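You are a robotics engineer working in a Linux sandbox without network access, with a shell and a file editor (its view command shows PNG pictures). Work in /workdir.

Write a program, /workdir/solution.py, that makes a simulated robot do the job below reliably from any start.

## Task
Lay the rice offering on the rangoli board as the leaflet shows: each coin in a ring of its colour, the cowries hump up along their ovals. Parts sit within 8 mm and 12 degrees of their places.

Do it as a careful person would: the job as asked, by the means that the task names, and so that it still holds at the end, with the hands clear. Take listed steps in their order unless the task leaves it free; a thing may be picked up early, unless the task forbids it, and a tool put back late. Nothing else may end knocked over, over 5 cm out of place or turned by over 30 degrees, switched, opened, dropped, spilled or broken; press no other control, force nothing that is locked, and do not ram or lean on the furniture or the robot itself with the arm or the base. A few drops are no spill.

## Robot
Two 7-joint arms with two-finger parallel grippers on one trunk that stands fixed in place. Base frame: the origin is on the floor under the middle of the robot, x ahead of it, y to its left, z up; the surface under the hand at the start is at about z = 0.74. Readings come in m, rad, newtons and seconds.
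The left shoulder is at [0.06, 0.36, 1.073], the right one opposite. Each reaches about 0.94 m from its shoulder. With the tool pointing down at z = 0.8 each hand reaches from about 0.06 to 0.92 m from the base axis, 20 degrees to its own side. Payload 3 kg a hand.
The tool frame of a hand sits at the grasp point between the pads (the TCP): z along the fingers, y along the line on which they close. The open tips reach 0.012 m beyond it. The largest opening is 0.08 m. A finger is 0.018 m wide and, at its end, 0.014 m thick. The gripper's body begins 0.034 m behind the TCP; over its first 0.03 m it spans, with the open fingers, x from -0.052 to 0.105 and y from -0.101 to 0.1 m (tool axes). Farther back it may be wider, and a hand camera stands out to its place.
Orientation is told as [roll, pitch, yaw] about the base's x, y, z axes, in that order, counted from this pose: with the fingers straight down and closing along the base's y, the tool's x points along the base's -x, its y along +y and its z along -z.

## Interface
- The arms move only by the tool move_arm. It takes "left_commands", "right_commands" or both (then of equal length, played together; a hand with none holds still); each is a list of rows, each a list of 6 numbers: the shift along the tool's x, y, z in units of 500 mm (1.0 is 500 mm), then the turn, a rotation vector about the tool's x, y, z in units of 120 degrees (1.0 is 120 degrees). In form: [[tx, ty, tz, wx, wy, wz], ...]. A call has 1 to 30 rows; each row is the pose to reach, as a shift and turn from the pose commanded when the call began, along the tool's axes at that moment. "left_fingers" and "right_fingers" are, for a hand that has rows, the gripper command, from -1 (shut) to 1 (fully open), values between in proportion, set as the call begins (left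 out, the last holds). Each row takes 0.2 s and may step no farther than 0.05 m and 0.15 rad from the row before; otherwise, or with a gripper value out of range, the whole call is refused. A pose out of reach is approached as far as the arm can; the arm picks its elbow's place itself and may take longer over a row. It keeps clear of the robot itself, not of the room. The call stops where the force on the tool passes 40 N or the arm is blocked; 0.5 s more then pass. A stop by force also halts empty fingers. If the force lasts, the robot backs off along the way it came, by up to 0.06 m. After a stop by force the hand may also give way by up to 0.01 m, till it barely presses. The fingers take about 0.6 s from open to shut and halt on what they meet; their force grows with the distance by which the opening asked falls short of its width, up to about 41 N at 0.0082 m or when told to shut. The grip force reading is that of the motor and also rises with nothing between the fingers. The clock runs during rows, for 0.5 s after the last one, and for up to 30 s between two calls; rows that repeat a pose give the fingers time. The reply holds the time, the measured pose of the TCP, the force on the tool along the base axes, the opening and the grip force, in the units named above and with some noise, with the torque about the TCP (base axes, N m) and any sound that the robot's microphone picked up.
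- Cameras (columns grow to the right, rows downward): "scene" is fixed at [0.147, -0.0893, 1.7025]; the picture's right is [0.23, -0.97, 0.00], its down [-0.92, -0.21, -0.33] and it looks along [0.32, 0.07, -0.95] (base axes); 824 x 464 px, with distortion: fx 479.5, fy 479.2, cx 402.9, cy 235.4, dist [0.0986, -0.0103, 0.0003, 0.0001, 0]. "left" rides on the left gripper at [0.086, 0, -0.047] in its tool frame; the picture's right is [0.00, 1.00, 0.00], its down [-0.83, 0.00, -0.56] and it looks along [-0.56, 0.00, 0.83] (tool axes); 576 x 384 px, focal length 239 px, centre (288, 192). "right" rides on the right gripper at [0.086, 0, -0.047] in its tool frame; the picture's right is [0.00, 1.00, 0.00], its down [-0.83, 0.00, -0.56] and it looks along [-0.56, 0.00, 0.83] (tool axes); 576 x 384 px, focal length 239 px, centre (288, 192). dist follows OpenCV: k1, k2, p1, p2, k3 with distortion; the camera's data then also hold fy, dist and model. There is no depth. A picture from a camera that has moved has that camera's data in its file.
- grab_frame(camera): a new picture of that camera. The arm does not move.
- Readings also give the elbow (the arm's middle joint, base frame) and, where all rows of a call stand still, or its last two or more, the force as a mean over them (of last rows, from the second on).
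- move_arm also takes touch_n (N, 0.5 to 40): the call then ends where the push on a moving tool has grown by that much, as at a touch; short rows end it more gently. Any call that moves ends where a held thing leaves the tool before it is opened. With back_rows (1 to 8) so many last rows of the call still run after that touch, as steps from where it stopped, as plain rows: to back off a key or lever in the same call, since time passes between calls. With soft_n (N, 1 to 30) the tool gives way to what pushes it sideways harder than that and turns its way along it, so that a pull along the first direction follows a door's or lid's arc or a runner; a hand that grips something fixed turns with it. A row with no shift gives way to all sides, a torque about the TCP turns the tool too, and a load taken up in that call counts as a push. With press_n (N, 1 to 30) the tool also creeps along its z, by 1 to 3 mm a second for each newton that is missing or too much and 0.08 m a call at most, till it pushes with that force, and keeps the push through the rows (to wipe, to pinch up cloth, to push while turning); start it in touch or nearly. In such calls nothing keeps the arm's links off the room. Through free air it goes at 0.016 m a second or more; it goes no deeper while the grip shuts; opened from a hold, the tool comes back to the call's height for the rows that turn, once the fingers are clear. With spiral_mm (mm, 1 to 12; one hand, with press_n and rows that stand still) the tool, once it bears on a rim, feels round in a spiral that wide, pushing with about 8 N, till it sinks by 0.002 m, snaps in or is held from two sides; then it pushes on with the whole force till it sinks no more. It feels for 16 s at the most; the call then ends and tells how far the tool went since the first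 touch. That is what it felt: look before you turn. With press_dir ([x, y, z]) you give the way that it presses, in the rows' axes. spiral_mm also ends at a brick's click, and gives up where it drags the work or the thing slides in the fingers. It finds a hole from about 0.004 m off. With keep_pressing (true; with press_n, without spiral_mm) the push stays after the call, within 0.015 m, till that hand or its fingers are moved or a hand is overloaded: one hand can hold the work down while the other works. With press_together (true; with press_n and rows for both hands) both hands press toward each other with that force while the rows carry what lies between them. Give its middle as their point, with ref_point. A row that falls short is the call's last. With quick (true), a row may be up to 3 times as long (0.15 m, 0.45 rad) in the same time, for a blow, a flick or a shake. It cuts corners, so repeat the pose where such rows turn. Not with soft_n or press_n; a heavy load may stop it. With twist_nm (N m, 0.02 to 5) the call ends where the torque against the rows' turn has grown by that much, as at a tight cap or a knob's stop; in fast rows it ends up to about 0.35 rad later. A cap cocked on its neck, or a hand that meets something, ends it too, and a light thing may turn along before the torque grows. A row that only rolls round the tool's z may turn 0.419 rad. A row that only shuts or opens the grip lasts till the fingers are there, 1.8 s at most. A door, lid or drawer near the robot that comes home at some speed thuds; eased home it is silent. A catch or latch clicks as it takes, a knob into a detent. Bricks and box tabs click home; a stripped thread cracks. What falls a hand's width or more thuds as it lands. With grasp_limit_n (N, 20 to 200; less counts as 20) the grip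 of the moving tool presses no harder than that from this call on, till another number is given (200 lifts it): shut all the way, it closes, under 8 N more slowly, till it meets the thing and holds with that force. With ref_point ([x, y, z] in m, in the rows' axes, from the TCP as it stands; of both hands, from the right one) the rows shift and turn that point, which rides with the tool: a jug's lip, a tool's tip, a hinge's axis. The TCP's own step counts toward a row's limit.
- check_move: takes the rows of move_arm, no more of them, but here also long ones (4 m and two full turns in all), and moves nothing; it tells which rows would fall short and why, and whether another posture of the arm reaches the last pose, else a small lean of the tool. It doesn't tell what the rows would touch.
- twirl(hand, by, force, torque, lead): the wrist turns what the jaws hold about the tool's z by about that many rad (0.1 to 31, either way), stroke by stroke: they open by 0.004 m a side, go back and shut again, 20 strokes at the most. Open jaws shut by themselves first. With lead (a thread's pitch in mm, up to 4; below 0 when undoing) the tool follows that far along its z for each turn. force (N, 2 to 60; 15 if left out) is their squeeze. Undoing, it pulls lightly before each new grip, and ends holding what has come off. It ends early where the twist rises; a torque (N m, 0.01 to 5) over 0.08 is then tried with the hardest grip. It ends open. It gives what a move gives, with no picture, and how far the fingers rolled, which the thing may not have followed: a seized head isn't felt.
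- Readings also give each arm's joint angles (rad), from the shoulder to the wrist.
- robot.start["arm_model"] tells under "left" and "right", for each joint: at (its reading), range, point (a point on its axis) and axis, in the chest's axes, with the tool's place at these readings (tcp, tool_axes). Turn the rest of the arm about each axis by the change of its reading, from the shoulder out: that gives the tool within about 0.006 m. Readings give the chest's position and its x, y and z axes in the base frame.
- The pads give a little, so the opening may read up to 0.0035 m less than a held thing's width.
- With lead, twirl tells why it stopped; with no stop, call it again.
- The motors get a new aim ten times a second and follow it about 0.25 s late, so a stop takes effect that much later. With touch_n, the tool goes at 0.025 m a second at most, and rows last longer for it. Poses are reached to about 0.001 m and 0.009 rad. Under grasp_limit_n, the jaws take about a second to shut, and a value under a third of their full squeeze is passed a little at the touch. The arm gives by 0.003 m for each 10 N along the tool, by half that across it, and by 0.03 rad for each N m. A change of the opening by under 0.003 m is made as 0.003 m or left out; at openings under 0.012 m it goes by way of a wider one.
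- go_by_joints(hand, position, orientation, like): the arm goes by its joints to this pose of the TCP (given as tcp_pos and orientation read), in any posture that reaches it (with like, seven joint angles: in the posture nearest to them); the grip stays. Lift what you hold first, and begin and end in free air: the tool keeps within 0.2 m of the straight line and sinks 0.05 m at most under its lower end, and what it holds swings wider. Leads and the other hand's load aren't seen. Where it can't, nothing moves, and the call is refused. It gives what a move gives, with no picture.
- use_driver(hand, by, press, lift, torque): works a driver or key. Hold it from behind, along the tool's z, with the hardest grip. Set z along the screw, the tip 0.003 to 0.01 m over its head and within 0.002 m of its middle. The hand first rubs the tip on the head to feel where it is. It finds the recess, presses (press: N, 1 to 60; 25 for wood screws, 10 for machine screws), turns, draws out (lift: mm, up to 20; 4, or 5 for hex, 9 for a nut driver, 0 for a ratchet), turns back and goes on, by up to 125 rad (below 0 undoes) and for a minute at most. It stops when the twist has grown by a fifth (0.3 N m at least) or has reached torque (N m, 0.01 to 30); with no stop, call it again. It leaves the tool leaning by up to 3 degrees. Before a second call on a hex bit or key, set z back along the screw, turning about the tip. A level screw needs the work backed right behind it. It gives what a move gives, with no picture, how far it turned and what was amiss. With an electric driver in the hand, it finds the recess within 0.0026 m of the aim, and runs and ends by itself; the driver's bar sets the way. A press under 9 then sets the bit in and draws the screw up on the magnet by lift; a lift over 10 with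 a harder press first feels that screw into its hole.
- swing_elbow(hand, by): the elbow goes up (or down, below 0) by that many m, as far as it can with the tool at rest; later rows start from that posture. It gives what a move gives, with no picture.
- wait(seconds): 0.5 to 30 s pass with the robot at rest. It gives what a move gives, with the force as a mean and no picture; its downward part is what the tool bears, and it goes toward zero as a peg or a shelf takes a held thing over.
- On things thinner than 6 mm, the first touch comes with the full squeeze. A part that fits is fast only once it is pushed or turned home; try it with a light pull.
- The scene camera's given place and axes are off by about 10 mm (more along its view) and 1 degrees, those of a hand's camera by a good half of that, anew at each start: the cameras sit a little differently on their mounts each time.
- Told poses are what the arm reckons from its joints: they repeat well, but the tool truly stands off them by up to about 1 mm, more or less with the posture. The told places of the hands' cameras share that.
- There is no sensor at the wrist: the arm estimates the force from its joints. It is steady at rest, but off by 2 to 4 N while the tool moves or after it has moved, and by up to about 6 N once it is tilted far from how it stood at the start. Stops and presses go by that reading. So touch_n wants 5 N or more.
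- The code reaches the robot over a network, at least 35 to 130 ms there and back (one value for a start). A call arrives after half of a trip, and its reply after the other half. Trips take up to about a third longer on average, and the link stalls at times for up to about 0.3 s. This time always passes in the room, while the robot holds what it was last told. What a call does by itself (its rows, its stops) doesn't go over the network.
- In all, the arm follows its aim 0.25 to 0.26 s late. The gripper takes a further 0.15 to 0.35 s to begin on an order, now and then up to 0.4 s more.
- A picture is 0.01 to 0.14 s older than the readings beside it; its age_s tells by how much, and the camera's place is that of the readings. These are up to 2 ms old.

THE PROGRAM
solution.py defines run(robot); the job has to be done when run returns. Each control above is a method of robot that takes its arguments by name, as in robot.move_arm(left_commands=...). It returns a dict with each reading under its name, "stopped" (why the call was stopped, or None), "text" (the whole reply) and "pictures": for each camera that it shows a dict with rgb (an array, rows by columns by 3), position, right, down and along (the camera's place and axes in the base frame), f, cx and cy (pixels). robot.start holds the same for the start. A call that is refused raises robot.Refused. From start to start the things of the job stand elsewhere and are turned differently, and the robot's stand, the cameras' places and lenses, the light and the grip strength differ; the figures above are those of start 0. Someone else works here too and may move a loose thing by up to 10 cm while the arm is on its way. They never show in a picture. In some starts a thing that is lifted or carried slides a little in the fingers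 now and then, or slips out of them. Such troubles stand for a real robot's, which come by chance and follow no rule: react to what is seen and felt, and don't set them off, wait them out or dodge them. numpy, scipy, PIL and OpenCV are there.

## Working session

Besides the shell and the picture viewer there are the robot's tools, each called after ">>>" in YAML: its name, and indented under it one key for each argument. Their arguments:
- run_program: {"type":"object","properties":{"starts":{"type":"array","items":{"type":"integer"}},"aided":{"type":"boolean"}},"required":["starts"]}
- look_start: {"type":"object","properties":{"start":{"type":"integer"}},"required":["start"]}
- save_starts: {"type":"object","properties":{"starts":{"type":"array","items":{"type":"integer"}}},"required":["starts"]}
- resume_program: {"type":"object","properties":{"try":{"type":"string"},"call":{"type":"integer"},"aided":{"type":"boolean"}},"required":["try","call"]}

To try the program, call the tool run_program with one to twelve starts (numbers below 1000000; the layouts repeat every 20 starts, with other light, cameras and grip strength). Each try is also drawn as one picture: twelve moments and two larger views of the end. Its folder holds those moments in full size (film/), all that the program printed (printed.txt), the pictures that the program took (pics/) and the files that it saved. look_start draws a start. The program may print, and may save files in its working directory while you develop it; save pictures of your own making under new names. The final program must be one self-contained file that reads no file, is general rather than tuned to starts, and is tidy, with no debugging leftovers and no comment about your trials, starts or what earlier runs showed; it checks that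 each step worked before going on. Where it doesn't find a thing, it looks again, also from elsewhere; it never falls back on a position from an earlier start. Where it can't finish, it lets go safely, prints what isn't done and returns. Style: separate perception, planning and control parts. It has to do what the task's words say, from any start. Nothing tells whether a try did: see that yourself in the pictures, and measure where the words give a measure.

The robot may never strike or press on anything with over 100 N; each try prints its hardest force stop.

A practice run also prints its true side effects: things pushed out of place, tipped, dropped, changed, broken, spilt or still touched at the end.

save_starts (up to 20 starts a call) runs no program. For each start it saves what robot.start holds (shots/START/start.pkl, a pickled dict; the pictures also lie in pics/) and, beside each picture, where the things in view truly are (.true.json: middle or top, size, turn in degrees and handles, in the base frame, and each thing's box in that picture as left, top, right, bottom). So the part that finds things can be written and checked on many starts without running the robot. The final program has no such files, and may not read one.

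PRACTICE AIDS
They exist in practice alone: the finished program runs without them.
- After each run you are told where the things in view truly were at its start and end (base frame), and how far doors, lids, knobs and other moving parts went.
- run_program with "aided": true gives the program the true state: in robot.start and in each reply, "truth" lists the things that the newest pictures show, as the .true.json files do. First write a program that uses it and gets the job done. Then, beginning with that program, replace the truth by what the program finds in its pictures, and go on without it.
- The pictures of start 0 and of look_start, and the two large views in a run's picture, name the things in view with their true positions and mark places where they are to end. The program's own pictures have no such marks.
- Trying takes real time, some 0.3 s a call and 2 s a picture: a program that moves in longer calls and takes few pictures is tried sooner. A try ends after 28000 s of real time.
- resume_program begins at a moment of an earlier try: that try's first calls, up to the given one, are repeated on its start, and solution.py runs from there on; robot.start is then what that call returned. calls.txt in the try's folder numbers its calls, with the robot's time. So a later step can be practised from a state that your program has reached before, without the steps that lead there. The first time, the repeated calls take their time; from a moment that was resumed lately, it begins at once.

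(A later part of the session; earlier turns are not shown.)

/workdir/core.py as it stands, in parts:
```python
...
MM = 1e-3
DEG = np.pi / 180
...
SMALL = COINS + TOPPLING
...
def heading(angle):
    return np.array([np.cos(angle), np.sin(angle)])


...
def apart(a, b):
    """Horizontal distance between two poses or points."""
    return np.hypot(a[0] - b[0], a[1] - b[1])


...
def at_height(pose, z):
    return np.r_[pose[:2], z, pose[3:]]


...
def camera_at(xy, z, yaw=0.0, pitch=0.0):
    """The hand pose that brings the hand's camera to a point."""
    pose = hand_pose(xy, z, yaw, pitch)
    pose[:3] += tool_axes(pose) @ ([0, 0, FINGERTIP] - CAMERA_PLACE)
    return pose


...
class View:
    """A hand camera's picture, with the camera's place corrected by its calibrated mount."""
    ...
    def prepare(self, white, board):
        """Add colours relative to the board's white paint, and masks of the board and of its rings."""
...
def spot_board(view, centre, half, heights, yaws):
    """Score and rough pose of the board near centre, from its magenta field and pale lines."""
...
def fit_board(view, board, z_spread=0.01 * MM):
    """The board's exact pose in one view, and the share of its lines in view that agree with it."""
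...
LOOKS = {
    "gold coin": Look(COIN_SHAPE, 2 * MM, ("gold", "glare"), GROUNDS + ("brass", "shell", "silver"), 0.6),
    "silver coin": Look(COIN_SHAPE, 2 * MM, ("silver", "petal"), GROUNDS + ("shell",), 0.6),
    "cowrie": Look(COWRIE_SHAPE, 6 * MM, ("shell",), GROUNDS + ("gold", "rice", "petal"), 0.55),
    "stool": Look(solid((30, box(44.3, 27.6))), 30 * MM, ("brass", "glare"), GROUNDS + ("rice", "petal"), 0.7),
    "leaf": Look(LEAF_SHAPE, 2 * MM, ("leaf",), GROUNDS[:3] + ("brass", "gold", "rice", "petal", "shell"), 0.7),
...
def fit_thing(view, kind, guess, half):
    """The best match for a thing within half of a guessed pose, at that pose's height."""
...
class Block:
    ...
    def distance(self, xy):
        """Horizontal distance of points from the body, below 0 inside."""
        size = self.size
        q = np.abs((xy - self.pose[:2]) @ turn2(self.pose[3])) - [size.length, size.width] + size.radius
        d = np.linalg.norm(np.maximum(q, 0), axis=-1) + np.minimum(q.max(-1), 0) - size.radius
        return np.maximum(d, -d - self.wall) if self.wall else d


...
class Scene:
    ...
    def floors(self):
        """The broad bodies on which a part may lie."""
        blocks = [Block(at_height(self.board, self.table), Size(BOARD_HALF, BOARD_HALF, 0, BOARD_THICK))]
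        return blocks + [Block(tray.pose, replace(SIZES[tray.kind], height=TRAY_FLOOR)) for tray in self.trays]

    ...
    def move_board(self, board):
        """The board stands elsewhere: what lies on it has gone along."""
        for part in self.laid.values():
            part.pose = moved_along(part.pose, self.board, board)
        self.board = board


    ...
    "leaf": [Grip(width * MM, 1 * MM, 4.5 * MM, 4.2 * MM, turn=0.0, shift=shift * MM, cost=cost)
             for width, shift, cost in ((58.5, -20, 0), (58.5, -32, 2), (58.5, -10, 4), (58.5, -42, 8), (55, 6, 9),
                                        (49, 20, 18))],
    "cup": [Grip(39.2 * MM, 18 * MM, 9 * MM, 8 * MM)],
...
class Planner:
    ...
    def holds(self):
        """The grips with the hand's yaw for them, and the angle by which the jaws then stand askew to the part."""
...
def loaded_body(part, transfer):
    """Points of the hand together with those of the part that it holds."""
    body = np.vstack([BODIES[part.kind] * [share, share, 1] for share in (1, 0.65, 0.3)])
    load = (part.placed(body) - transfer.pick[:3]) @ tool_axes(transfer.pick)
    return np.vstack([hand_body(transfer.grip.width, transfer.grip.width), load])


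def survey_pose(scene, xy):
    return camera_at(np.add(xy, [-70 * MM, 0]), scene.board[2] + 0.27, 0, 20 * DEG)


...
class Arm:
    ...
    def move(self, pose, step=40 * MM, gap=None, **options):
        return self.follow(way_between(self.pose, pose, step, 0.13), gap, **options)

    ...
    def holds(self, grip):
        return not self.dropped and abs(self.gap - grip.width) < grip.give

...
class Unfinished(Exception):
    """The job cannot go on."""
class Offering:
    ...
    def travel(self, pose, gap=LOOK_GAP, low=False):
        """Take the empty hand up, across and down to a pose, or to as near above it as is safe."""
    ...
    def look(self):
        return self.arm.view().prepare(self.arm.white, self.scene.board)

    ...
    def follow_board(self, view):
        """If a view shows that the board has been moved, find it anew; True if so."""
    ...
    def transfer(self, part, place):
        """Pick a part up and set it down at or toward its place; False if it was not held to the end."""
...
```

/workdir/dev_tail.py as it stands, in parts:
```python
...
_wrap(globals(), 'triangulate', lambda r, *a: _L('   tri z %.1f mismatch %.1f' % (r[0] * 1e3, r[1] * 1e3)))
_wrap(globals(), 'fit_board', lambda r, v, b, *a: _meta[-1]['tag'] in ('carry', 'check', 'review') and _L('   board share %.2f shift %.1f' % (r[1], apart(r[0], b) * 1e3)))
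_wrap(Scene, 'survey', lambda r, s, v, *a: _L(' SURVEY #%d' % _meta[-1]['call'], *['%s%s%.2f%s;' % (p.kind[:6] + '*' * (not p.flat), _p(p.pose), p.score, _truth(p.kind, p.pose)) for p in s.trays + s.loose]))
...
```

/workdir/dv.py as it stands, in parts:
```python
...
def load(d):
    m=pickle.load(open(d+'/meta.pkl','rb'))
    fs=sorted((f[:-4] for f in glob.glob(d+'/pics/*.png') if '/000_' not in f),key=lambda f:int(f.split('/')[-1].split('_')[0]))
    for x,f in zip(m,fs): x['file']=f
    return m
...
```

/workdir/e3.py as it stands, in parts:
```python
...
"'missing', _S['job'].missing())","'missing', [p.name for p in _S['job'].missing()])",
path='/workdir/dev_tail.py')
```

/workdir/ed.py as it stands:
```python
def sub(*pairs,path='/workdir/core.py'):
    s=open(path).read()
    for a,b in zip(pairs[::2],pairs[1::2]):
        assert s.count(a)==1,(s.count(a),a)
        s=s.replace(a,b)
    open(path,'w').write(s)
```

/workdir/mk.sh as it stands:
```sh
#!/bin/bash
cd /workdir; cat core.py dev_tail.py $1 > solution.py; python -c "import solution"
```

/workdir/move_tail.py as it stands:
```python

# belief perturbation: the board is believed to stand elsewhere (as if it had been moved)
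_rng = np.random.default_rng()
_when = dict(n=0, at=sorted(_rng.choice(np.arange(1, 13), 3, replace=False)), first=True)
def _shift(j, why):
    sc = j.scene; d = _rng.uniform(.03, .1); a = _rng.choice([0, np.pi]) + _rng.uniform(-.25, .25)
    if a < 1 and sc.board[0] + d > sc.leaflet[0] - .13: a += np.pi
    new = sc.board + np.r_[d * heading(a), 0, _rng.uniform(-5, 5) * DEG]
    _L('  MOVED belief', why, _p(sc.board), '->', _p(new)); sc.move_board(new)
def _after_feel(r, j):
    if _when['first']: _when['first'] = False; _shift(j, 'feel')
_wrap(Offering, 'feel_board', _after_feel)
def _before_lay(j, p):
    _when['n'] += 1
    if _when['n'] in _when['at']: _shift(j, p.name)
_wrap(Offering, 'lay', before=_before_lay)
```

```bash
cd /workdir; sed -n '161,400p' runs/043_start146/log.txt | grep -v "ask \|fit review\|SURVEY" | cut -c1-150 | sed 's/  */ /g' | awk 'NR<34 || (NR>34 && /plan|pick|put|check|accept|==|stop/)' | head -66; sed -n '80,100p' runs/043_start146/log.txt | cut -c1-150 | sed 's/  */ /g'
```

```text
 493 MOVED belief leaf (649.4 7.7 760.4 -90) -> (598.5 17.9 760.4 -95)
 493 == leaf (598.1 12.9 790.4 -95)
 496 fit inspect #244 leaf (623.1 -244.2 757.4 276) 1.40 | err 1.1 0.8 z750 dyaw 0
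 497 fit inspect #246 leaf (623.0 -243.7 757.4 276) 1.39 | err 1.0 1.3 z750 dyaw 0
 497 tri z 760.0 mismatch 0.0
 497 inspect True (623.1 -244.0 757.4 276) | err 1.1 1.0 z750 dyaw 0
 497 plan right (620.8 -223.6 753.9 96 lean-6) (599.9 33.3 792.5 85 lean-6) open 73 cost 4.5 
 508 pick True (621.3 -224.0 753.5 96 lean-6) gap 58.4 17.3N
 513 board share 0.03 shift 2.4
 513 board share 0.08 shift 4.0
 513 fit carry #254 leaf (597.3 13.8 813.7 -95) 1.01 | err 0.3 0.8 z807 dyaw -0
 515 carry True (600.5 32.4 810.1 85 lean-6) gap 58.4 17.4N
 519 put (600.8 32.8 792.7 85 lean-6) gap 68.3
 521 board share 0.10 shift 3.2
 521 board share 0.77 shift 1.6
 521 fit check #260 leaf (596.9 12.1 790.4 -92) 0.80 | err 2.9 0.1 z755 dyaw -5
 521 == leaf (649.7 3.9 790.4 -90)
 522 fit inspect #262 leaf (596.4 10.8 790.4 -91) 0.86 | err 2.4 -1.2 z755 dyaw -4
 524 fit inspect #264 leaf (593.7 13.6 790.4 -87) 0.73 | err -0.3 1.6 z755 dyaw 0
 524 tri z 802.9 mismatch 2.3
 524 inspect False (593.7 13.6 790.4 -87) | err -0.3 1.6 z755 dyaw 0
 542 examine #273 leaf (593.9 12.4 770.3 -88) tilt 18 @-77 1.21 | err -0.1 0.4 z755 dyaw -1
 565 plan left (593.2 24.4 785.2 92 lean76) (649.5 15.9 816.2 89 lean76) open 74 cost 283.7 touchdown
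 578 stop : the force on the tool changed by as much z789.4 F [0.4, -2.5, 0.9]
 580 stop : the force on the tool changed by as much z789.3 F [-0.6, -1.0, 0.4]
 580 pick FAILED (593.3 24.1 798.7 92 lean76) gap 74.1 0.1N
 592 board share 0.79 shift 1.8
 592 == leaf (649.7 3.9 790.4 -90)
 607 examine #294 leaf (593.6 13.6 763.0 -88) tilt 3 @-165 1.36 | err -0.4 1.6 z755 dyaw -1
 607 plan left (592.1 51.3 763.6 -88 lean-18) (649.9 41.6 794.4 -90 lean-18) open 73 cost 456.8 touchdown
 632 stop : the force on the tool changed by as much z789.5 F [0.0, 0.3, 0.6]
 633 pick FAILED (592.4 50.9 790.3 -88 lean-18) gap 72.9 0.0N
 643 board share 0.77 shift 1.5
 659 plan left (592.2 51.0 763.6 -87 lean-18) (649.9 41.6 794.4 -90 lean-18) open 73 cost 468.8 touchdown
 682 stop : the force on the tool changed by as much z789.4 F [1.2, 0.9, 0.8]
 684 stop : the force on the tool changed by as much z789.1 F [0.8, -0.4, 1.3]
 685 pick FAILED (592.5 51.2 789.8 -87 lean-18) gap 73.1 0.1N
 695 == leaf (649.7 3.9 790.4 -90)
 710 plan left (594.0 7.3 761.1 -87) (649.7 -2.1 791.6 -90) open 70 cost 475.2 touchdown
 730 stop : the force on the tool changed by as much z790.4 F [-0.9, -1.3, 1.1]
 731 stop : the force on the tool changed by as much z790.4 F [-1.2, -0.4, 1.3]
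 732 pick FAILED (594.3 7.1 790.4 -87) gap 69.0 0.1N
 742 == leaf (649.7 3.9 790.4 -90)
 757 plan left (591.7 54.6 762.7 -88 lean-18) (649.9 44.5 794.4 -90 lean-18) open 73 cost 474.3 touchdown
 783 stop : the force on the tool changed by as much z788.4 F [0.3, -0.6, 1.3]
 784 pick FAILED (591.4 54.4 788.7 -87 lean-18) gap 73.1 0.0N
 794 == leaf (649.7 3.9 790.4 -90)
 810 plan left (592.7 32.3 761.1 -87) (649.8 23.9 791.6 -90) open 73 cost 478.2 touchdown
 829 stop : the force on the tool changed by as much z789.9 F [-0.1, -0.9, 2.0]
 830 stop : the force on the tool changed by as much z789.9 F [-0.3, 0.1, 2.0]
 831 pick FAILED (592.1 31.6 790.1 -87) gap 72.9 0.0N
 840 == leaf (649.7 3.9 790.4 -90)
 856 plan left (594.4 -6.7 761.1 -88) (649.7 -16.1 791.6 -90) open 64 cost 484.2 touchdown
 876 stop : the force on the tool changed by as much z790.2 F [-0.7, -2.5, 1.5]
 877 stop : the force on the tool changed by as much z790.0 F [-0.8, -1.5, 0.9]
 878 pick FAILED (594.7 -6.8 790.0 -88) gap 63.9 0.0N
 887 == leaf (649.7 3.9 790.4 -90)
 903 plan left (591.7 54.5 762.7 -88 lean-18) (649.9 44.5 794.4 -90 lean-18) open 73 cost 486.3 touchdown
 927 stop : the force on the tool changed by as much z788.2 F [-1.1, -0.7, 0.1]
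 929 stop : the force on the tool changed by as much z788.1 F [-1.1, -1.4, 1.1]
 930 pick FAILED (591.6 54.4 788.8 -88 lean-18) gap 72.9 0.2N
 940 == leaf (649.7 3.9 790.4 -90)
 956 plan left (593.7 15.6 764.6 -87 lean-18) (649.8 6.8 794.6 -90 lean-18) open 73 cost 485.8 touchdown
 976 stop : the force on the tool changed by as much z792.4 F [-0.8, -0.3, 1.9]
 978 stop : the force on the tool changed by as much z792.2 F [-0.3, -0.6, 2.1]
 979 pick FAILED (593.5 15.1 792.8 -87 lean-18) gap 72.9 0.0N
 258 MOVED belief far cowrie (648.5 7.1 760.4 -90) -> (618.5 13.3 760.4 -90)
 258 == far cowrie (718.1 14.0 760.4 -90)
 259 note left hand out of reach, approached as far as the arm can: row 2 (row 2: the arm is stretched; short by 0.015 m and 0.035 rad)
 259 short (804.2 14.0 838.4 8) (789.0 13.0 838.3 6)
 259 fit inspect #130 cowrie (748.0 6.9 760.4 96) 1.05 | err -0.0 0.9 z760 dyaw -4
 261 fit inspect #132 cowrie (747.6 6.1 760.4 101) 1.03 | err -0.4 0.1 z760 dyaw 1
 261 tri z 759.4 mismatch 0.8
 261 inspect False (747.6 6.1 760.4 101) | err -0.4 0.1 z760 dyaw 1
 278 examine #143 cowrie (748.3 6.1 760.7 94) tilt 6 @111 1.31 | err 0.3 0.1 z760 dyaw -6
 278 plan left (748.0 5.9 761.7 4) (718.8 13.9 762.9 1 lean-8) open 46 cost 5.0 
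 327 pick True (747.6 5.6 761.6 4) gap 30.4 16.9N
 329 board share 0.12 shift 2.0
 329 board share 0.70 shift 1.1
 332 board share 0.83 shift 0.5
 332 carry True (749.3 6.3 780.2 -0 lean-8) gap 30.4 17.2N
 336 put (749.9 7.3 763.0 0 lean-8) gap 40.3
 339 board share 0.82 shift 0.1
 339 fit check #162 cowrie (749.8 7.7 760.4 92) 1.13 | err -0.2 0.7 z760 dyaw -3
 339 REJECT [0.9 2.3]
 339 == far cowrie (749.0 7.2 760.4 -90)
 356 examine #172 cowrie (749.8 7.0 761.4 95) tilt 5 @-57 1.50 | err -0.2 0.0 z760 dyaw -0
```

```bash
cd /workdir; cat > t41.py <<'E'
import glob,pickle,json,numpy as np,cv2,sys
from core import *
def pic(p):
    c=json.load(open(p+'.json')); c['rgb']=cv2.imread(p+'.png')[:,:,::-1].copy(); return c
R={}
for d in sorted(glob.glob('runs/04[013]_*')+glob.glob('runs/027_*')+glob.glob('runs/028_*')+glob.glob('runs/024_*')+glob.glob('runs/034_*')):
    m=pickle.load(open(d+'/meta.pkl','rb'))
    fs=sorted((f[:-4] for f in glob.glob(d+'/pics/*.png') if '/000_' not in f),key=lambda f:int(f.split('/')[-1].split('_')[0]))
    for x,f in zip(m,fs):
        if x['tag']!='inspect' or not x['fits']: continue
        kind,guess,half,pose,score=x['fits'][0]
        if kind not in('silver coin','cup','blossom') or score<LOOKS[kind].least: continue
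        T=[t for t in x['truth'] if t['kind'] in SMALL]
        if not T: continue
        t=min(T,key=lambda t:apart(t['centre'],pose))
        true=t['kind']+('*' if t['tilt']>15 else '') if apart(t['centre'],pose)<.016 else 'none'
        v=View(pic(f),x['gap'],x['mount']).prepare(x['white'],x['board'])
        s={k:fit_thing(v,k,pose,8*MM).score for k in('silver coin','cup','blossom')}
        R.setdefault(true,[]).append((s['silver coin'],s['cup'],s['blossom'],d[5:],x['call'],kind))
pickle.dump(R,open('/tmp/R.pkl','wb'))
for k,v in R.items():
    a=np.array([x[:3] for x in v]); P=lambda x:np.round(np.percentile(x,[0,5,50,95,100]),2)
    print(k,len(v),'silver',P(a[:,0]),'cup',P(a[:,1]),'blos',P(a[:,2]),'\n    silver-blos',P(a[:,0]-a[:,2]),'cup-blos',P(a[:,1]-a[:,2]))
E
python t41.py
```

```text
silver coin 216 silver [0.27 0.91 1.45 1.56 1.57] cup [-0.04  0.09  0.55  0.78  1.22] blos [0.1  0.16 0.22 0.42 0.7 ] 
    silver-blos [0.17 0.62 1.15 1.38 1.4 ] cup-blos [-0.4  -0.23  0.28  0.61  1.05]
cup 92 silver [0.21 0.26 0.48 0.54 0.59] cup [1.1  1.21 1.43 1.5  1.53] blos [0.12 0.14 0.17 0.25 0.36] 
    silver-blos [-0.01  0.09  0.31  0.38  0.4 ] cup-blos [0.81 0.94 1.27 1.33 1.37]
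blossom 168 silver [0.35 0.67 0.85 1.02 1.04] cup [0.01 0.08 0.15 0.25 0.35] blos [0.55 0.73 1.04 1.16 1.2 ] 
    silver-blos [-0.38 -0.34 -0.14  0.15  0.34] cup-blos [-1.13 -1.05 -0.87 -0.51 -0.3 ]
silver coin* 4 silver [0.84 0.85 1.2  1.52 1.52] cup [0.03 0.09 0.44 0.69 0.73] blos [0.17 0.17 0.23 0.29 0.29] 
    silver-blos [0.67 0.68 0.97 1.23 1.24] cup-blos [-0.14 -0.1   0.15  0.51  0.56]
```

```bash
cd /workdir; python - <<'E'
from ed import sub
sub(
'''def candidates(view, kind, centre, half, count):''','''def may_be_blossom(view, fit):
    """Whether a match for a firm part may be a blossom, which that part's grip would crush."""
    return fit.kind in ("silver coin", "cup") and fit_thing(view, "blossom", fit.pose, 8 * MM).score > fit.score - 0.45


def candidates(view, kind, centre, half, count):''',
'''            if not fits[-1].seen:
                return False
''','''            if not fits[-1].seen or may_be_blossom(views[-1], fits[-1]):
                return False
''',
'''np.arcsin(abs(heading(yaw + np.pi / 2) @ axes[:2, 2]))''','''np.arcsin(min(abs(heading(yaw + np.pi / 2) @ axes[:2, 2]), 1))''',
'''    def follow_board(self, view):
        """If a view shows that the board has been moved, find it anew; True if so."""
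        scene = self.scene
        board, share = fit_board(view, scene.board)
        if share > 0.3 and apart(board, scene.board) < 4 * MM:
            return False
        rough = spot_board(view, scene.board, 0.11, scene.board[2:3], scene.board[3] + np.arange(-30, 31, 2) * DEG)[1]
        board, new_share = fit_board(view, rough)
        if new_share < 0.4 or apart(board, scene.board) < 4 * MM:
            return False
        scene.move_board(board)
        return True
''','''    def confirm_board(self, view):
        """True if a view shows the board where it is thought to stand; else its place is found anew."""
        board, share = fit_board(view, self.scene.board)
        shown = share > 0.3
        if not shown:
            board = self.refind_board()
        moved = apart(board, self.scene.board) > 4 * MM
        if moved:
            self.scene.move_board(board)
        return shown and not moved

    def refind_board(self):
        """The board's pose as seen from high above. The hand keeps its yaw and whatever it holds."""
        arm, old = self.arm, self.scene.board
        for back in (0.12, 0.2, 0.04):
            pose = camera_at(old[:2] - back * heading(arm.pose[3]), old[2] + 0.27, arm.pose[3])
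            arm.move(at_height(arm.pose, pose[2]), 20 * MM)
            arm.move(pose, 20 * MM)
            view = self.look()
            rough = spot_board(view, old, 0.11, old[2:3], old[3] + np.arange(-30, 31, 2) * DEG)[1]
            board, share = fit_board(view, rough)
            if share > 0.5:
                return board
        raise Unfinished("the board no longer shows")
''',
'''        view = self.look()
        self.follow_board(view)
        fit = fit_thing(view, part.kind, part.pose, 12 * MM)
''','''        view = self.look()
        if self.scene.over_board(part.pose):
            self.confirm_board(view)
        fit = fit_thing(view, part.kind, part.pose, 12 * MM)
''',
'''        arm, scene, body = self.arm, self.scene, loaded_body(part, transfer)
        for _ in range(3):
''','''        """Take a part to above its goal, and on if the board has been moved; False if it is lost on the way."""
        arm, scene, body = self.arm, self.scene, loaded_body(part, transfer)
        for checked in (not scene.over_board(transfer.goal), True):
''',
'''            if not self.follow_board(view):
                break
''','''            if checked or self.confirm_board(view):
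                break
''',
'''        if self.follow_board(view):
            view = self.look()
''','''        if not self.confirm_board(view):
            self.travel(survey_pose(scene, scene.board[:2]), gap=0.08)
            view = self.look()
''',
'''    def supports(self):
''','''    def over_board(self, pose):
        return self.floors()[0].distance(pose[:2]) < 0

    def supports(self):
''')
E
awk 'length>120{print FILENAME":"NR": "$0}' core.py; sed -n '161,400p' runs/043_start146/log.txt | awk '$1>979 && $1<1130' | grep -v "ask \|fit review\|SURVEY" | cut -c1-150 | sed 's/  */ /g' | head -24
```

```text
 989 board share 0.78 shift 1.8
 989 == leaf (649.7 3.9 790.4 -90)
1004 examine #444 leaf (593.4 14.0 763.0 -87) tilt 3 @-151 1.45 | err -0.6 2.0 z755 dyaw -0
1025 plan right (592.2 41.1 764.6 93 lean-18) (649.8 31.0 794.6 90 lean-18) open 73 cost 489.8 touchdown
1036 stop : the force on the tool changed by as much z792.6 F [2.5, -0.8, 1.4]
1037 stop : the force on the tool changed by as much z792.5 F [2.5, 0.4, 2.1]
1038 pick FAILED (593.0 41.9 793.2 92 lean-18) gap 73.1 0.0N
1048 board share 0.82 shift 0.7
1048 == leaf (649.7 3.9 790.4 -90)
1064 examine #464 leaf (594.4 14.7 762.7 -87) tilt 3 @-172 1.47 | err 0.4 2.7 z755 dyaw -0
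1064 plan right (591.8 63.4 763.4 93 lean-12) (649.9 52.7 793.5 90 lean-12) open 73 cost 468.0 touchdown
1097 pick True (591.8 62.9 762.5 93 lean-12) gap 57.5 16.9N
1100 board share 0.52 shift 0.2
1100 fit carry #474 leaf (649.8 0.9 811.5 -90) 0.97 | err -0.2 -1.1 z803 dyaw -0
1101 carry True (650.0 55.3 811.4 90 lean-12) gap 57.5 16.9N
1106 put (649.7 55.5 794.2 90 lean-12) gap 68.5
1108 board share 0.72 shift 0.1
1108 fit check #480 leaf (650.2 7.4 790.4 -90) 1.10 | err 0.2 2.4 z783 dyaw -0
1108 accept [3.6 0.1]
1113 board share 0.83 shift 0.8
1113 == cup (649.8 8.9 792.4 -90)
1117 fit inspect #484 cup (545.1 -204.4 745.4 96) 1.41 | err 1.1 1.6 z745
1118 fit inspect #486 cup (545.1 -204.4 745.4 96) 1.34 | err 1.1 1.6 z745
1118 tri z 745.4 mismatch 0.1
```

```bash
cd /workdir; python - <<'E'
from ed import sub
sub('''(55, 6, 9),
                                        (49, 20, 18))],''','''(55, 6, 9),
                                        (56.5, -50, 15), (49, 20, 18))],''')
sub('''lambda r, v, b, *a: _meta[-1]['tag'] in ('carry', 'check', 'review')''','''lambda r, v, b, *a: _meta[-1]['tag'] in ('carry', 'check', 'review', 'refind_board')''',path='/workdir/dev_tail.py')
sub("np.arange(1, 13), 3, replace=False)), first=True","np.arange(1, 15), 5, replace=False)), first=False",path='/workdir/move_tail.py')
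E
./mk.sh move_tail.py; cp core.py v/core_044.py
```

```text
(no output)
```

>>> run_program:
  starts: [144,146,149,150]
  aided: true

```text
start 144: the program ran to its end; ended at 539 s after 302 calls; force stops 0; side effects: none; picture: runs/044_start144/film.png
truly, at the start (base frame, m): painted rangoli board middle [0.536, 0.019, 0.75], turned -86.0 degrees; large gold coin middle [0.412, 0.312, 0.755], turned -90.0 degrees; large gold coin middle [0.516, 0.312, 0.755], turned -90.0 degrees; large silver coin middle [0.568, 0.312, 0.755], turned -90.0 degrees; large silver coin middle [0.464, 0.312, 0.755], turned -90.0 degrees; large money cowrie middle [0.412, 0.241, 0.753], turned -90.0 degrees; large money cowrie middle [0.464, 0.24, 0.753], turned 90.0 degrees; large money cowrie middle [0.516, 0.24, 0.753], turned -90.0 degrees; large money cowrie middle [0.568, 0.239, 0.753], turned 90.0 degrees; double jasmine blossom middle [0.458, -0.27, 0.753], turned -85.0 degrees; double jasmine blossom middle [0.462, -0.318, 0.753], turned -85.0 degrees; oblong brass stool middle [0.603, -0.251, 0.76], turned -85.0 degrees; narrow betel leaf middle [0.531, -0.258, 0.754], turned -85.0 degrees; heaped rice cup middle [0.453, -0.216, 0.759], turned -85.0 degrees; coin and shell tray middle [0.49, 0.276, 0.747], turned -90.0 degrees; leaf and flower tray middle [0.535, -0.257, 0.748], turned -85.0 degrees
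truly, at the end (base frame, m): painted rangoli board middle [0.536, 0.019, 0.75], turned -86.0 degrees; large gold coin middle [0.436, 0.106, 0.761], turned -87.0 degrees; large gold coin middle [0.622, 0.12, 0.761], turned -131.0 degrees; large silver coin middle [0.637, -0.068, 0.761], turned -41.0 degrees; large silver coin middle [0.449, -0.081, 0.761], turned -87.0 degrees; large money cowrie middle [0.528, 0.118, 0.769], turned -175.0 degrees; large money cowrie middle [0.543, -0.081, 0.769], turned -176.0 degrees; large money cowrie middle [0.436, 0.012, 0.769], turned -85.0 degrees; large money cowrie middle [0.635, 0.025, 0.769], turned 94.0 degrees; double jasmine blossom middle [0.54, -0.02, 0.799], turned -41.0 degrees; double jasmine blossom middle [0.534, 0.055, 0.799], turned -90.0 degrees; oblong brass stool middle [0.537, 0.019, 0.775], turned -86.0 degrees; narrow betel leaf middle [0.537, 0.014, 0.787], turned -86.0 degrees; heaped rice cup middle [0.535, 0.019, 0.806], turned -86.0 degrees; coin and shell tray middle [0.49, 0.276, 0.747], turned -90.0 degrees; leaf and flower tray middle [0.535, -0.257, 0.748], turned -85.0 degrees
The offering is laid.

start 146: the program ran to its end; ended at 578 s after 308 calls; force stops 0; side effects: none; picture: runs/044_start146/film.png
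truly, at the start (base frame, m): painted rangoli board middle [0.649, 0.007, 0.75], turned -90.0 degrees; large gold coin middle [0.53, 0.299, 0.755], turned -80.0 degrees; large gold coin middle [0.633, 0.317, 0.755], turned -80.0 degrees; large silver coin middle [0.684, 0.326, 0.755], turned -80.0 degrees; large silver coin middle [0.582, 0.308, 0.755], turned -80.0 degrees; large money cowrie middle [0.543, 0.228, 0.753], turned -80.0 degrees; large money cowrie middle [0.594, 0.237, 0.753], turned 100.0 degrees; large money cowrie middle [0.645, 0.246, 0.753], turned -80.0 degrees; large money cowrie middle [0.697, 0.255, 0.753], turned 100.0 degrees; double jasmine blossom middle [0.55, -0.259, 0.753], turned -84.0 degrees; double jasmine blossom middle [0.555, -0.307, 0.753], turned -84.0 degrees; oblong brass stool middle [0.694, -0.237, 0.76], turned -84.0 degrees; narrow betel leaf middle [0.622, -0.245, 0.754], turned -84.0 degrees; heaped rice cup middle [0.544, -0.206, 0.759], turned -84.0 degrees; leaf and flower tray middle [0.627, -0.245, 0.748], turned -84.0 degrees; coin and shell tray middle [0.613, 0.277, 0.747], turned -80.0 degrees
truly, at the end (base frame, m): painted rangoli board middle [0.649, 0.007, 0.75], turned -90.0 degrees; large gold coin middle [0.555, 0.101, 0.761], turned -91.0 degrees; large gold coin middle [0.742, 0.1, 0.761], turned -91.0 degrees; large silver coin middle [0.74, -0.087, 0.761], turned -90.0 degrees; large silver coin middle [0.554, -0.086, 0.761], turned -94.0 degrees; large money cowrie middle [0.649, 0.104, 0.769], turned 5.0 degrees; large money cowrie middle [0.647, -0.092, 0.769], turned -180.0 degrees; large money cowrie middle [0.549, 0.007, 0.769], turned -91.0 degrees; large money cowrie middle [0.748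, 0.007, 0.768], turned 91.0 degrees; double jasmine blossom middle [0.65, -0.032, 0.799], turned -45.0 degrees; double jasmine blossom middle [0.651, 0.046, 0.799], turned -45.0 degrees; oblong brass stool middle [0.65, 0.007, 0.775], turned -90.0 degrees; narrow betel leaf middle [0.65, 0.004, 0.787], turned -91.0 degrees; heaped rice cup middle [0.65, 0.009, 0.806], turned -89.0 degrees; coin and shell tray middle [0.613, 0.277, 0.747], turned -80.0 degrees; leaf and flower tray middle [0.627, -0.245, 0.748], turned -84.0 degrees
The offering is laid.

start 149: the program ran to its end; ended at 508 s after 275 calls; force stops 0; side effects: none; picture: runs/044_start149/film.png
truly, at the start (base frame, m): painted rangoli board middle [0.492, -0.021, 0.75], turned -88.0 degrees; large gold coin middle [0.404, 0.254, 0.755], turned -75.0 degrees; large gold coin middle [0.505, 0.281, 0.755], turned -75.0 degrees; large silver coin middle [0.555, 0.294, 0.755], turned -75.0 degrees; large silver coin middle [0.455, 0.268, 0.755], turned -75.0 degrees; large money cowrie middle [0.423, 0.185, 0.753], turned -75.0 degrees; large money cowrie middle [0.473, 0.198, 0.753], turned 105.0 degrees; large money cowrie middle [0.523, 0.212, 0.753], turned -75.0 degrees; large money cowrie middle [0.574, 0.224, 0.753], turned 105.0 degrees; double jasmine blossom middle [0.395, -0.313, 0.753], turned -90.0 degrees; double jasmine blossom middle [0.395, -0.361, 0.753], turned -90.0 degrees; oblong brass stool middle [0.541, -0.307, 0.76], turned -90.0 degrees; narrow betel leaf middle [0.469, -0.307, 0.754], turned -90.0 degrees; heaped rice cup middle [0.395, -0.259, 0.759], turned -90.0 degrees; coin and shell tray middle [0.489, 0.239, 0.747], turned -75.0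 degrees; rice offering leaflet middle [0.772, 0.009, 0.873], turned -83.0 degrees
truly, at the end (base frame, m): painted rangoli board middle [0.494, -0.021, 0.75], turned -88.0 degrees; large gold coin middle [0.398, 0.071, 0.761], turned -44.0 degrees; large gold coin middle [0.585, 0.075, 0.761], turned -89.0 degrees; large silver coin middle [0.403, -0.117, 0.761], turned -44.0 degrees; large silver coin middle [0.591, -0.111, 0.761], turned -44.0 degrees; large money cowrie middle [0.496, -0.12, 0.769], turned 1.0 degrees; large money cowrie middle [0.49, 0.078, 0.769], turned -177.0 degrees; large money cowrie middle [0.591, -0.019, 0.769], turned -89.0 degrees; large money cowrie middle [0.392, -0.023, 0.769], turned 92.0 degrees; double jasmine blossom middle [0.495, -0.058, 0.799], turned -133.0 degrees; double jasmine blossom middle [0.492, 0.017, 0.799], turned -88.0 degrees; oblong brass stool middle [0.493, -0.021, 0.775], turned -89.0 degrees; narrow betel leaf middle [0.493, -0.025, 0.787], turned -88.0 degrees; heaped rice cup middle [0.494, -0.02, 0.806], turned -88.0 degrees; leaf and flower tray middle [0.473, -0.307, 0.748], turned -90.0 degrees; coin and shell tray middle [0.488, 0.239, 0.747], turned -75.0 degrees
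The offering is laid.

start 150: the program ran to its end; ended at 588 s after 302 calls; force stops 0; side effects: none; picture: runs/044_start150/film.png
truly, at the start (base frame, m): painted rangoli board middle [0.505, 0.025, 0.75], turned -87.0 degrees; large gold coin middle [0.368, 0.318, 0.755], turned -90.0 degrees; large gold coin middle [0.472, 0.318, 0.755], turned -90.0 degrees; large silver coin middle [0.524, 0.318, 0.755], turned -90.0 degrees; large silver coin middle [0.42, 0.318, 0.755], turned -90.0 degrees; large money cowrie middle [0.368, 0.247, 0.753], turned -90.0 degrees; large money cowrie middle [0.42, 0.246, 0.753], turned 90.0 degrees; large money cowrie middle [0.472, 0.246, 0.753], turned -90.0 degrees; large money cowrie middle [0.524, 0.245, 0.753], turned 90.0 degrees; double jasmine blossom middle [0.394, -0.264, 0.753], turned -91.0 degrees; double jasmine blossom middle [0.393, -0.312, 0.753], turned -91.0 degrees; oblong brass stool middle [0.54, -0.262, 0.76], turned -91.0 degrees; narrow betel leaf middle [0.468, -0.26, 0.754], turned -91.0 degrees; heaped rice cup middle [0.395, -0.21, 0.759], turned -91.0 degrees; leaf and flower tray middle [0.472, -0.26, 0.748], turned -91.0 degrees; coin and shell tray middle [0.446, 0.282, 0.747], turned -90.0 degrees
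truly, at the end (base frame, m): painted rangoli board middle [0.505, 0.025, 0.75], turned -87.0 degrees; large gold coin middle [0.408, 0.114, 0.761], turned -88.0 degrees; large gold coin middle [0.594, 0.122, 0.761], turned -88.0 degrees; large silver coin middle [0.603, -0.065, 0.761], turned -87.0 degrees; large silver coin middle [0.416, -0.073, 0.761], turned -87.0 degrees; large money cowrie middle [0.405, 0.022, 0.769], turned -88.0 degrees; large money cowrie middle [0.5, 0.124, 0.769], turned 3.0 degrees; large money cowrie middle [0.51, -0.075, 0.769], turned -177.0 degrees; double jasmine blossom middle [0.506, -0.015, 0.799], turned -131.0 degrees; double jasmine blossom middle [0.503, 0.061, 0.799], turned -84.0 degrees; oblong brass stool middle [0.505, 0.025, 0.775], turned -87.0 degrees; narrow betel leaf middle [0.505, 0.02, 0.787], turned -87.0 degrees; heaped rice cup middle [0.505, 0.024, 0.806], turned -87.0 degrees; coin and shell tray middle [0.446, 0.282, 0.747], turned -90.0 degrees; leaf and flower tray middle [0.472, -0.26, 0.748], turned -91.0 degrees
The offering is laid.
```

```bash
cd /workdir && python ev.py 044 2>&1 | tail -40; diff core.py v/core_044.py && echo same; wc -l core.py; awk 'length>120' core.py | wc -l; cat dev_tail.py
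```

```text
044_start144 max 2.0mm (blossom at the leaf's base) 1.0deg tilt 0 |  539 END calls 302 cpu 33 missing [] | 
044_start146 max 2.6mm (far silver coin) 5.0deg tilt 0 |  578 END calls 308 cpu 47 missing [] | 199:LOST 210:touchdown 402:inspect False
044_start149 max 2.9mm (far cowrie) 1.0deg tilt 0 |  508 END calls 275 cpu 30 missing [] | 
044_start150 max 2.3mm (blossom at the leaf's tip) 1.0deg tilt 0 |  588 END calls 302 cpu 57 missing [] | 481:UNSEEN
same
1883 core.py
0


# ================= DEV ONLY
import sys as _sys, pickle as _pk, time as _tm, traceback as _tb
_log = None; _meta = []; _T = {}; _S = dict(clock=0)
_KIND = {'gold': 'gold coin', 'silver': 'silver coin', 'cowrie': 'cowrie', 'stool': 'stool', 'betel': 'leaf', 'cup': 'cup', 'blossom': 'blossom', 'board': 'board', 'shell tray': 'shell tray', 'flower tray': 'flower tray', 'leaflet': 'leaflet'}
def _L(*a): print('%4d' % _S['clock'], *a, file=_log); _log.flush()
def _p(p): return '(%.1f %.1f %.1f %.0f%s)' % (*(np.array(p[:3]) * 1e3), p[3] / DEG, ' lean%.0f' % (p[4] / DEG) if len(p) > 4 and abs(p[4]) > .03 else '')
def _truth(kind, p):
    T = [t for t in _S.get('truth') or [] if t['kind'] == kind]
    if not T: return ''
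    t = min(T, key=lambda t: apart(t['centre'], p)); e = (np.array(p[:2]) - t['centre'][:2]) * 1e3
    y = ' dyaw %.0f' % (wrap(p[3] - t['yaw'] * DEG, SYMMETRY.get(kind, np.pi)) / DEG) if kind in SYMMETRY or kind in TRAYS + ('board',) else ''
    return '| err %.1f %.1f z%.0f%s%s' % (*e, t['foot_top_z'][0] * 1e3, y, ' TILT %d' % t['tilt'] if t['tilt'] > 8 else '')
class _Robot:
    def __init__(s, r): s.r = r; s.start = r.start; s.Refused = r.Refused; s.n = 0
    def move_arm(s, **k):
        r = s.r.move_arm(**k); s.n += 1; _S['clock'] = r['clock']; h = 'left' if 'left_commands' in k else 'right'
        if r['stopped']: _L('     stop', r['stopped'][-400:][:130].split('hand)')[-1][:42], 'z%.1f' % (r[h + '_tcp_pos'][2] * 1e3 - 12), 'F', r[h + '_contact_force'])
        for l in r['text'].split('\n'):
            if 'out of reach' in l or 'clear of' in l: _L('     note', l[:220])
        return r
    def go_by_joints(s, **k):
        _L('     twisted', np.round(np.array(_S['job'].arm.joints) / DEG))
        r = s.r.go_by_joints(**k); s.n += 1; _S['clock'] = r['clock']; _L('     swing', r['stopped'], r[k['hand'] + '_tcp_pos'], np.round(np.array(r[k['hand'] + '_joint angles']) / DEG)); return r
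    def check_move(s, **k):
        r = s.r.check_move(**k); s.n += 1
        if 'every row is in reach' not in r['text']: _L('     unreach', r['text'][:200].replace('\n', '|'))
        return r
    def grab_frame(s, camera):
        r = s.r.grab_frame(camera=camera); s.n += 1; t = r.get('truth'); t = t['things'] if isinstance(t, dict) else t
        for x in t or []: x['kind'] = ([v for k, v in _KIND.items() if k in x['name']] + ['other'])[0]
        _S['truth'] = t; j = _S['job']; a = j.arms[camera]
        _meta.append(dict(call=s.n, hand=camera, truth=t, joints=a.joints, gap=a.gap, pose=a.pose.copy(), mount=a.mount.copy(), white=a.white, tag=[f.name for f in _tb.extract_stack() if f.name not in ('look', 'view', 'grab_frame', 'w')][-1], board=None if j.scene is None else j.scene.board.copy(), fits=[]))
        return r
def _wrap(owner, name, after=None, before=None):
    f = getattr(owner, name) if not isinstance(owner, dict) else owner[name]
    def w(*a, **k):
        if before: before(*a, **k)
        r = f(*a, **k)
        if after: after(r, *a, **k)
        return r
    if isinstance(owner, dict): owner[name] = w
    else: setattr(owner, name, w)
def _fit(r, view, kind, guess, half):
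    if half > 8 * MM:
        _meta[-1]['fits'].append((kind, guess.copy(), half, r.pose.copy(), r.score))
        _L('   fit %s #%d %s %s %.2f%s' % (_meta[-1]['tag'], _meta[-1]['call'], kind, _p(r.pose), r.score, '' if r.seen else ' UNSEEN'), _truth(kind, r.pose))
_wrap(globals(), 'fit_thing', _fit)
_wrap(globals(), 'triangulate', lambda r, *a: _L('   tri z %.1f mismatch %.1f' % (r[0] * 1e3, r[1] * 1e3)))
_wrap(globals(), 'fit_board', lambda r, v, b, *a: _meta[-1]['tag'] in ('carry', 'check', 'review', 'refind_board') and _L('   board share %.2f shift %.1f' % (r[1], apart(r[0], b) * 1e3)))
_wrap(Scene, 'survey', lambda r, s, v, *a: _L(' SURVEY #%d' % _meta[-1]['call'], *['%s%s%.2f%s;' % (p.kind[:6] + '*' * (not p.flat), _p(p.pose), p.score, _truth(p.kind, p.pose)) for p in s.trays + s.loose]))
_wrap(Offering, '__init__', lambda r, j, rb: _S.update(job=j))
_wrap(Offering, 'lay', before=lambda j, p: _L('==', p.name, _p(j.scene.goal(p))))
_wrap(Offering, 'calibrate_camera', lambda r, j: _L('CAL', r, 'leaflet', np.round(j.scene.leaflet * 1e3), j.arm.side, _p(j.scene.board), _truth('board', j.scene.board), np.round(j.arm.mount[:3] * 1e3)))
_wrap(Offering, 'inspect', lambda r, j, p, t: _L('  inspect', r, _p(p.pose), _truth(p.kind, p.pose)))
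_wrap(Scene, 'identify', lambda r, s, v, p: _L('  examine #%d' % _meta[-1]['call'], p.kind, 'NONE' if r is None else '%s tilt %.0f @%.0f %.2f %s' % (_p(r.pose), np.linalg.norm(r.tilt) / DEG, np.arctan2(r.tilt[1], r.tilt[0]) / DEG, r.score, _truth(r.kind, r.pose))))
_wrap(Offering, 'pick_up', lambda r, j, p, t: _L('  pick', r or 'FAILED', _p(j.arm.pose), 'gap %.1f %.1fN' % (j.arm.gap * 1e3, j.arm.squeeze)),
      lambda j, p, t: _L('  plan', t.side, _p(t.pick), _p(t.put), 'open %.0f cost %.1f' % (t.opening * 1e3, t.cost), 'touchdown' * bool(t.touch_down)))
_wrap(Offering, 'carry', lambda r, j, p, t: _L('  carry', r or 'LOST', _p(j.arm.pose), 'gap %.1f %.1fN' % (j.arm.gap * 1e3, j.arm.squeeze)))
_wrap(Offering, 'set_down', lambda r, j, p, t: _L('  put', _p(j.arm.pose), 'gap %.1f' % (j.arm.gap * 1e3)))
_wrap(Offering, 'accept', lambda r, j, p, pl: (r or apart(p.pose, j.scene.goal(pl)) < .02) and _L('  accept' if r else '  REJECT', np.round(misfit(p.kind, p.pose, j.scene.goal(pl)) / [MM, DEG], 1)))
_wrap(Arm, 'set_gap', lambda r, a, gap, limit=20, rows=1: rows > 1 and _L('     ask %.1f (%d) -> %.1f %.1fN' % (gap * 1e3, limit, a.gap * 1e3, a.squeeze)))
_wrap(Arm, 'follow', lambda r, a, way, *x, **k: r and np.linalg.norm(a.pose[:3] - way[-1][:3]) > .004 and _L('     short', _p(way[-1]), _p(a.pose)))
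_run = run
def run(robot):
    global _log
    _log = open('log.txt', 'w'); t0 = _tm.process_time(); rb = _Robot(robot)
    try: _run(rb)
    except Exception: _L(_tb.format_exc()); print('CRASH', _tb.format_exc()[-300:])
    _L('END calls', rb.n, 'cpu %.0f' % (_tm.process_time() - t0), 'missing', [p.name for p in _S['job'].missing()])
    _pk.dump(_meta, open('meta.pkl', 'wb'))
_wrap(globals(), 'blocker_of', lambda r, *a: r and _L('  BLOCKER', r.kind, _p(r.pose)))
_wrap(globals(), 'push_for', lambda r, *a: r is not None and _L('  PUSH', _p(r[0]), _p(r[1])))
_wrap(Arm, 'move', lambda r, a, pose, *x, **k: 'touch_n' in k and _L('     pushed', r, _p(a.pose)))
```

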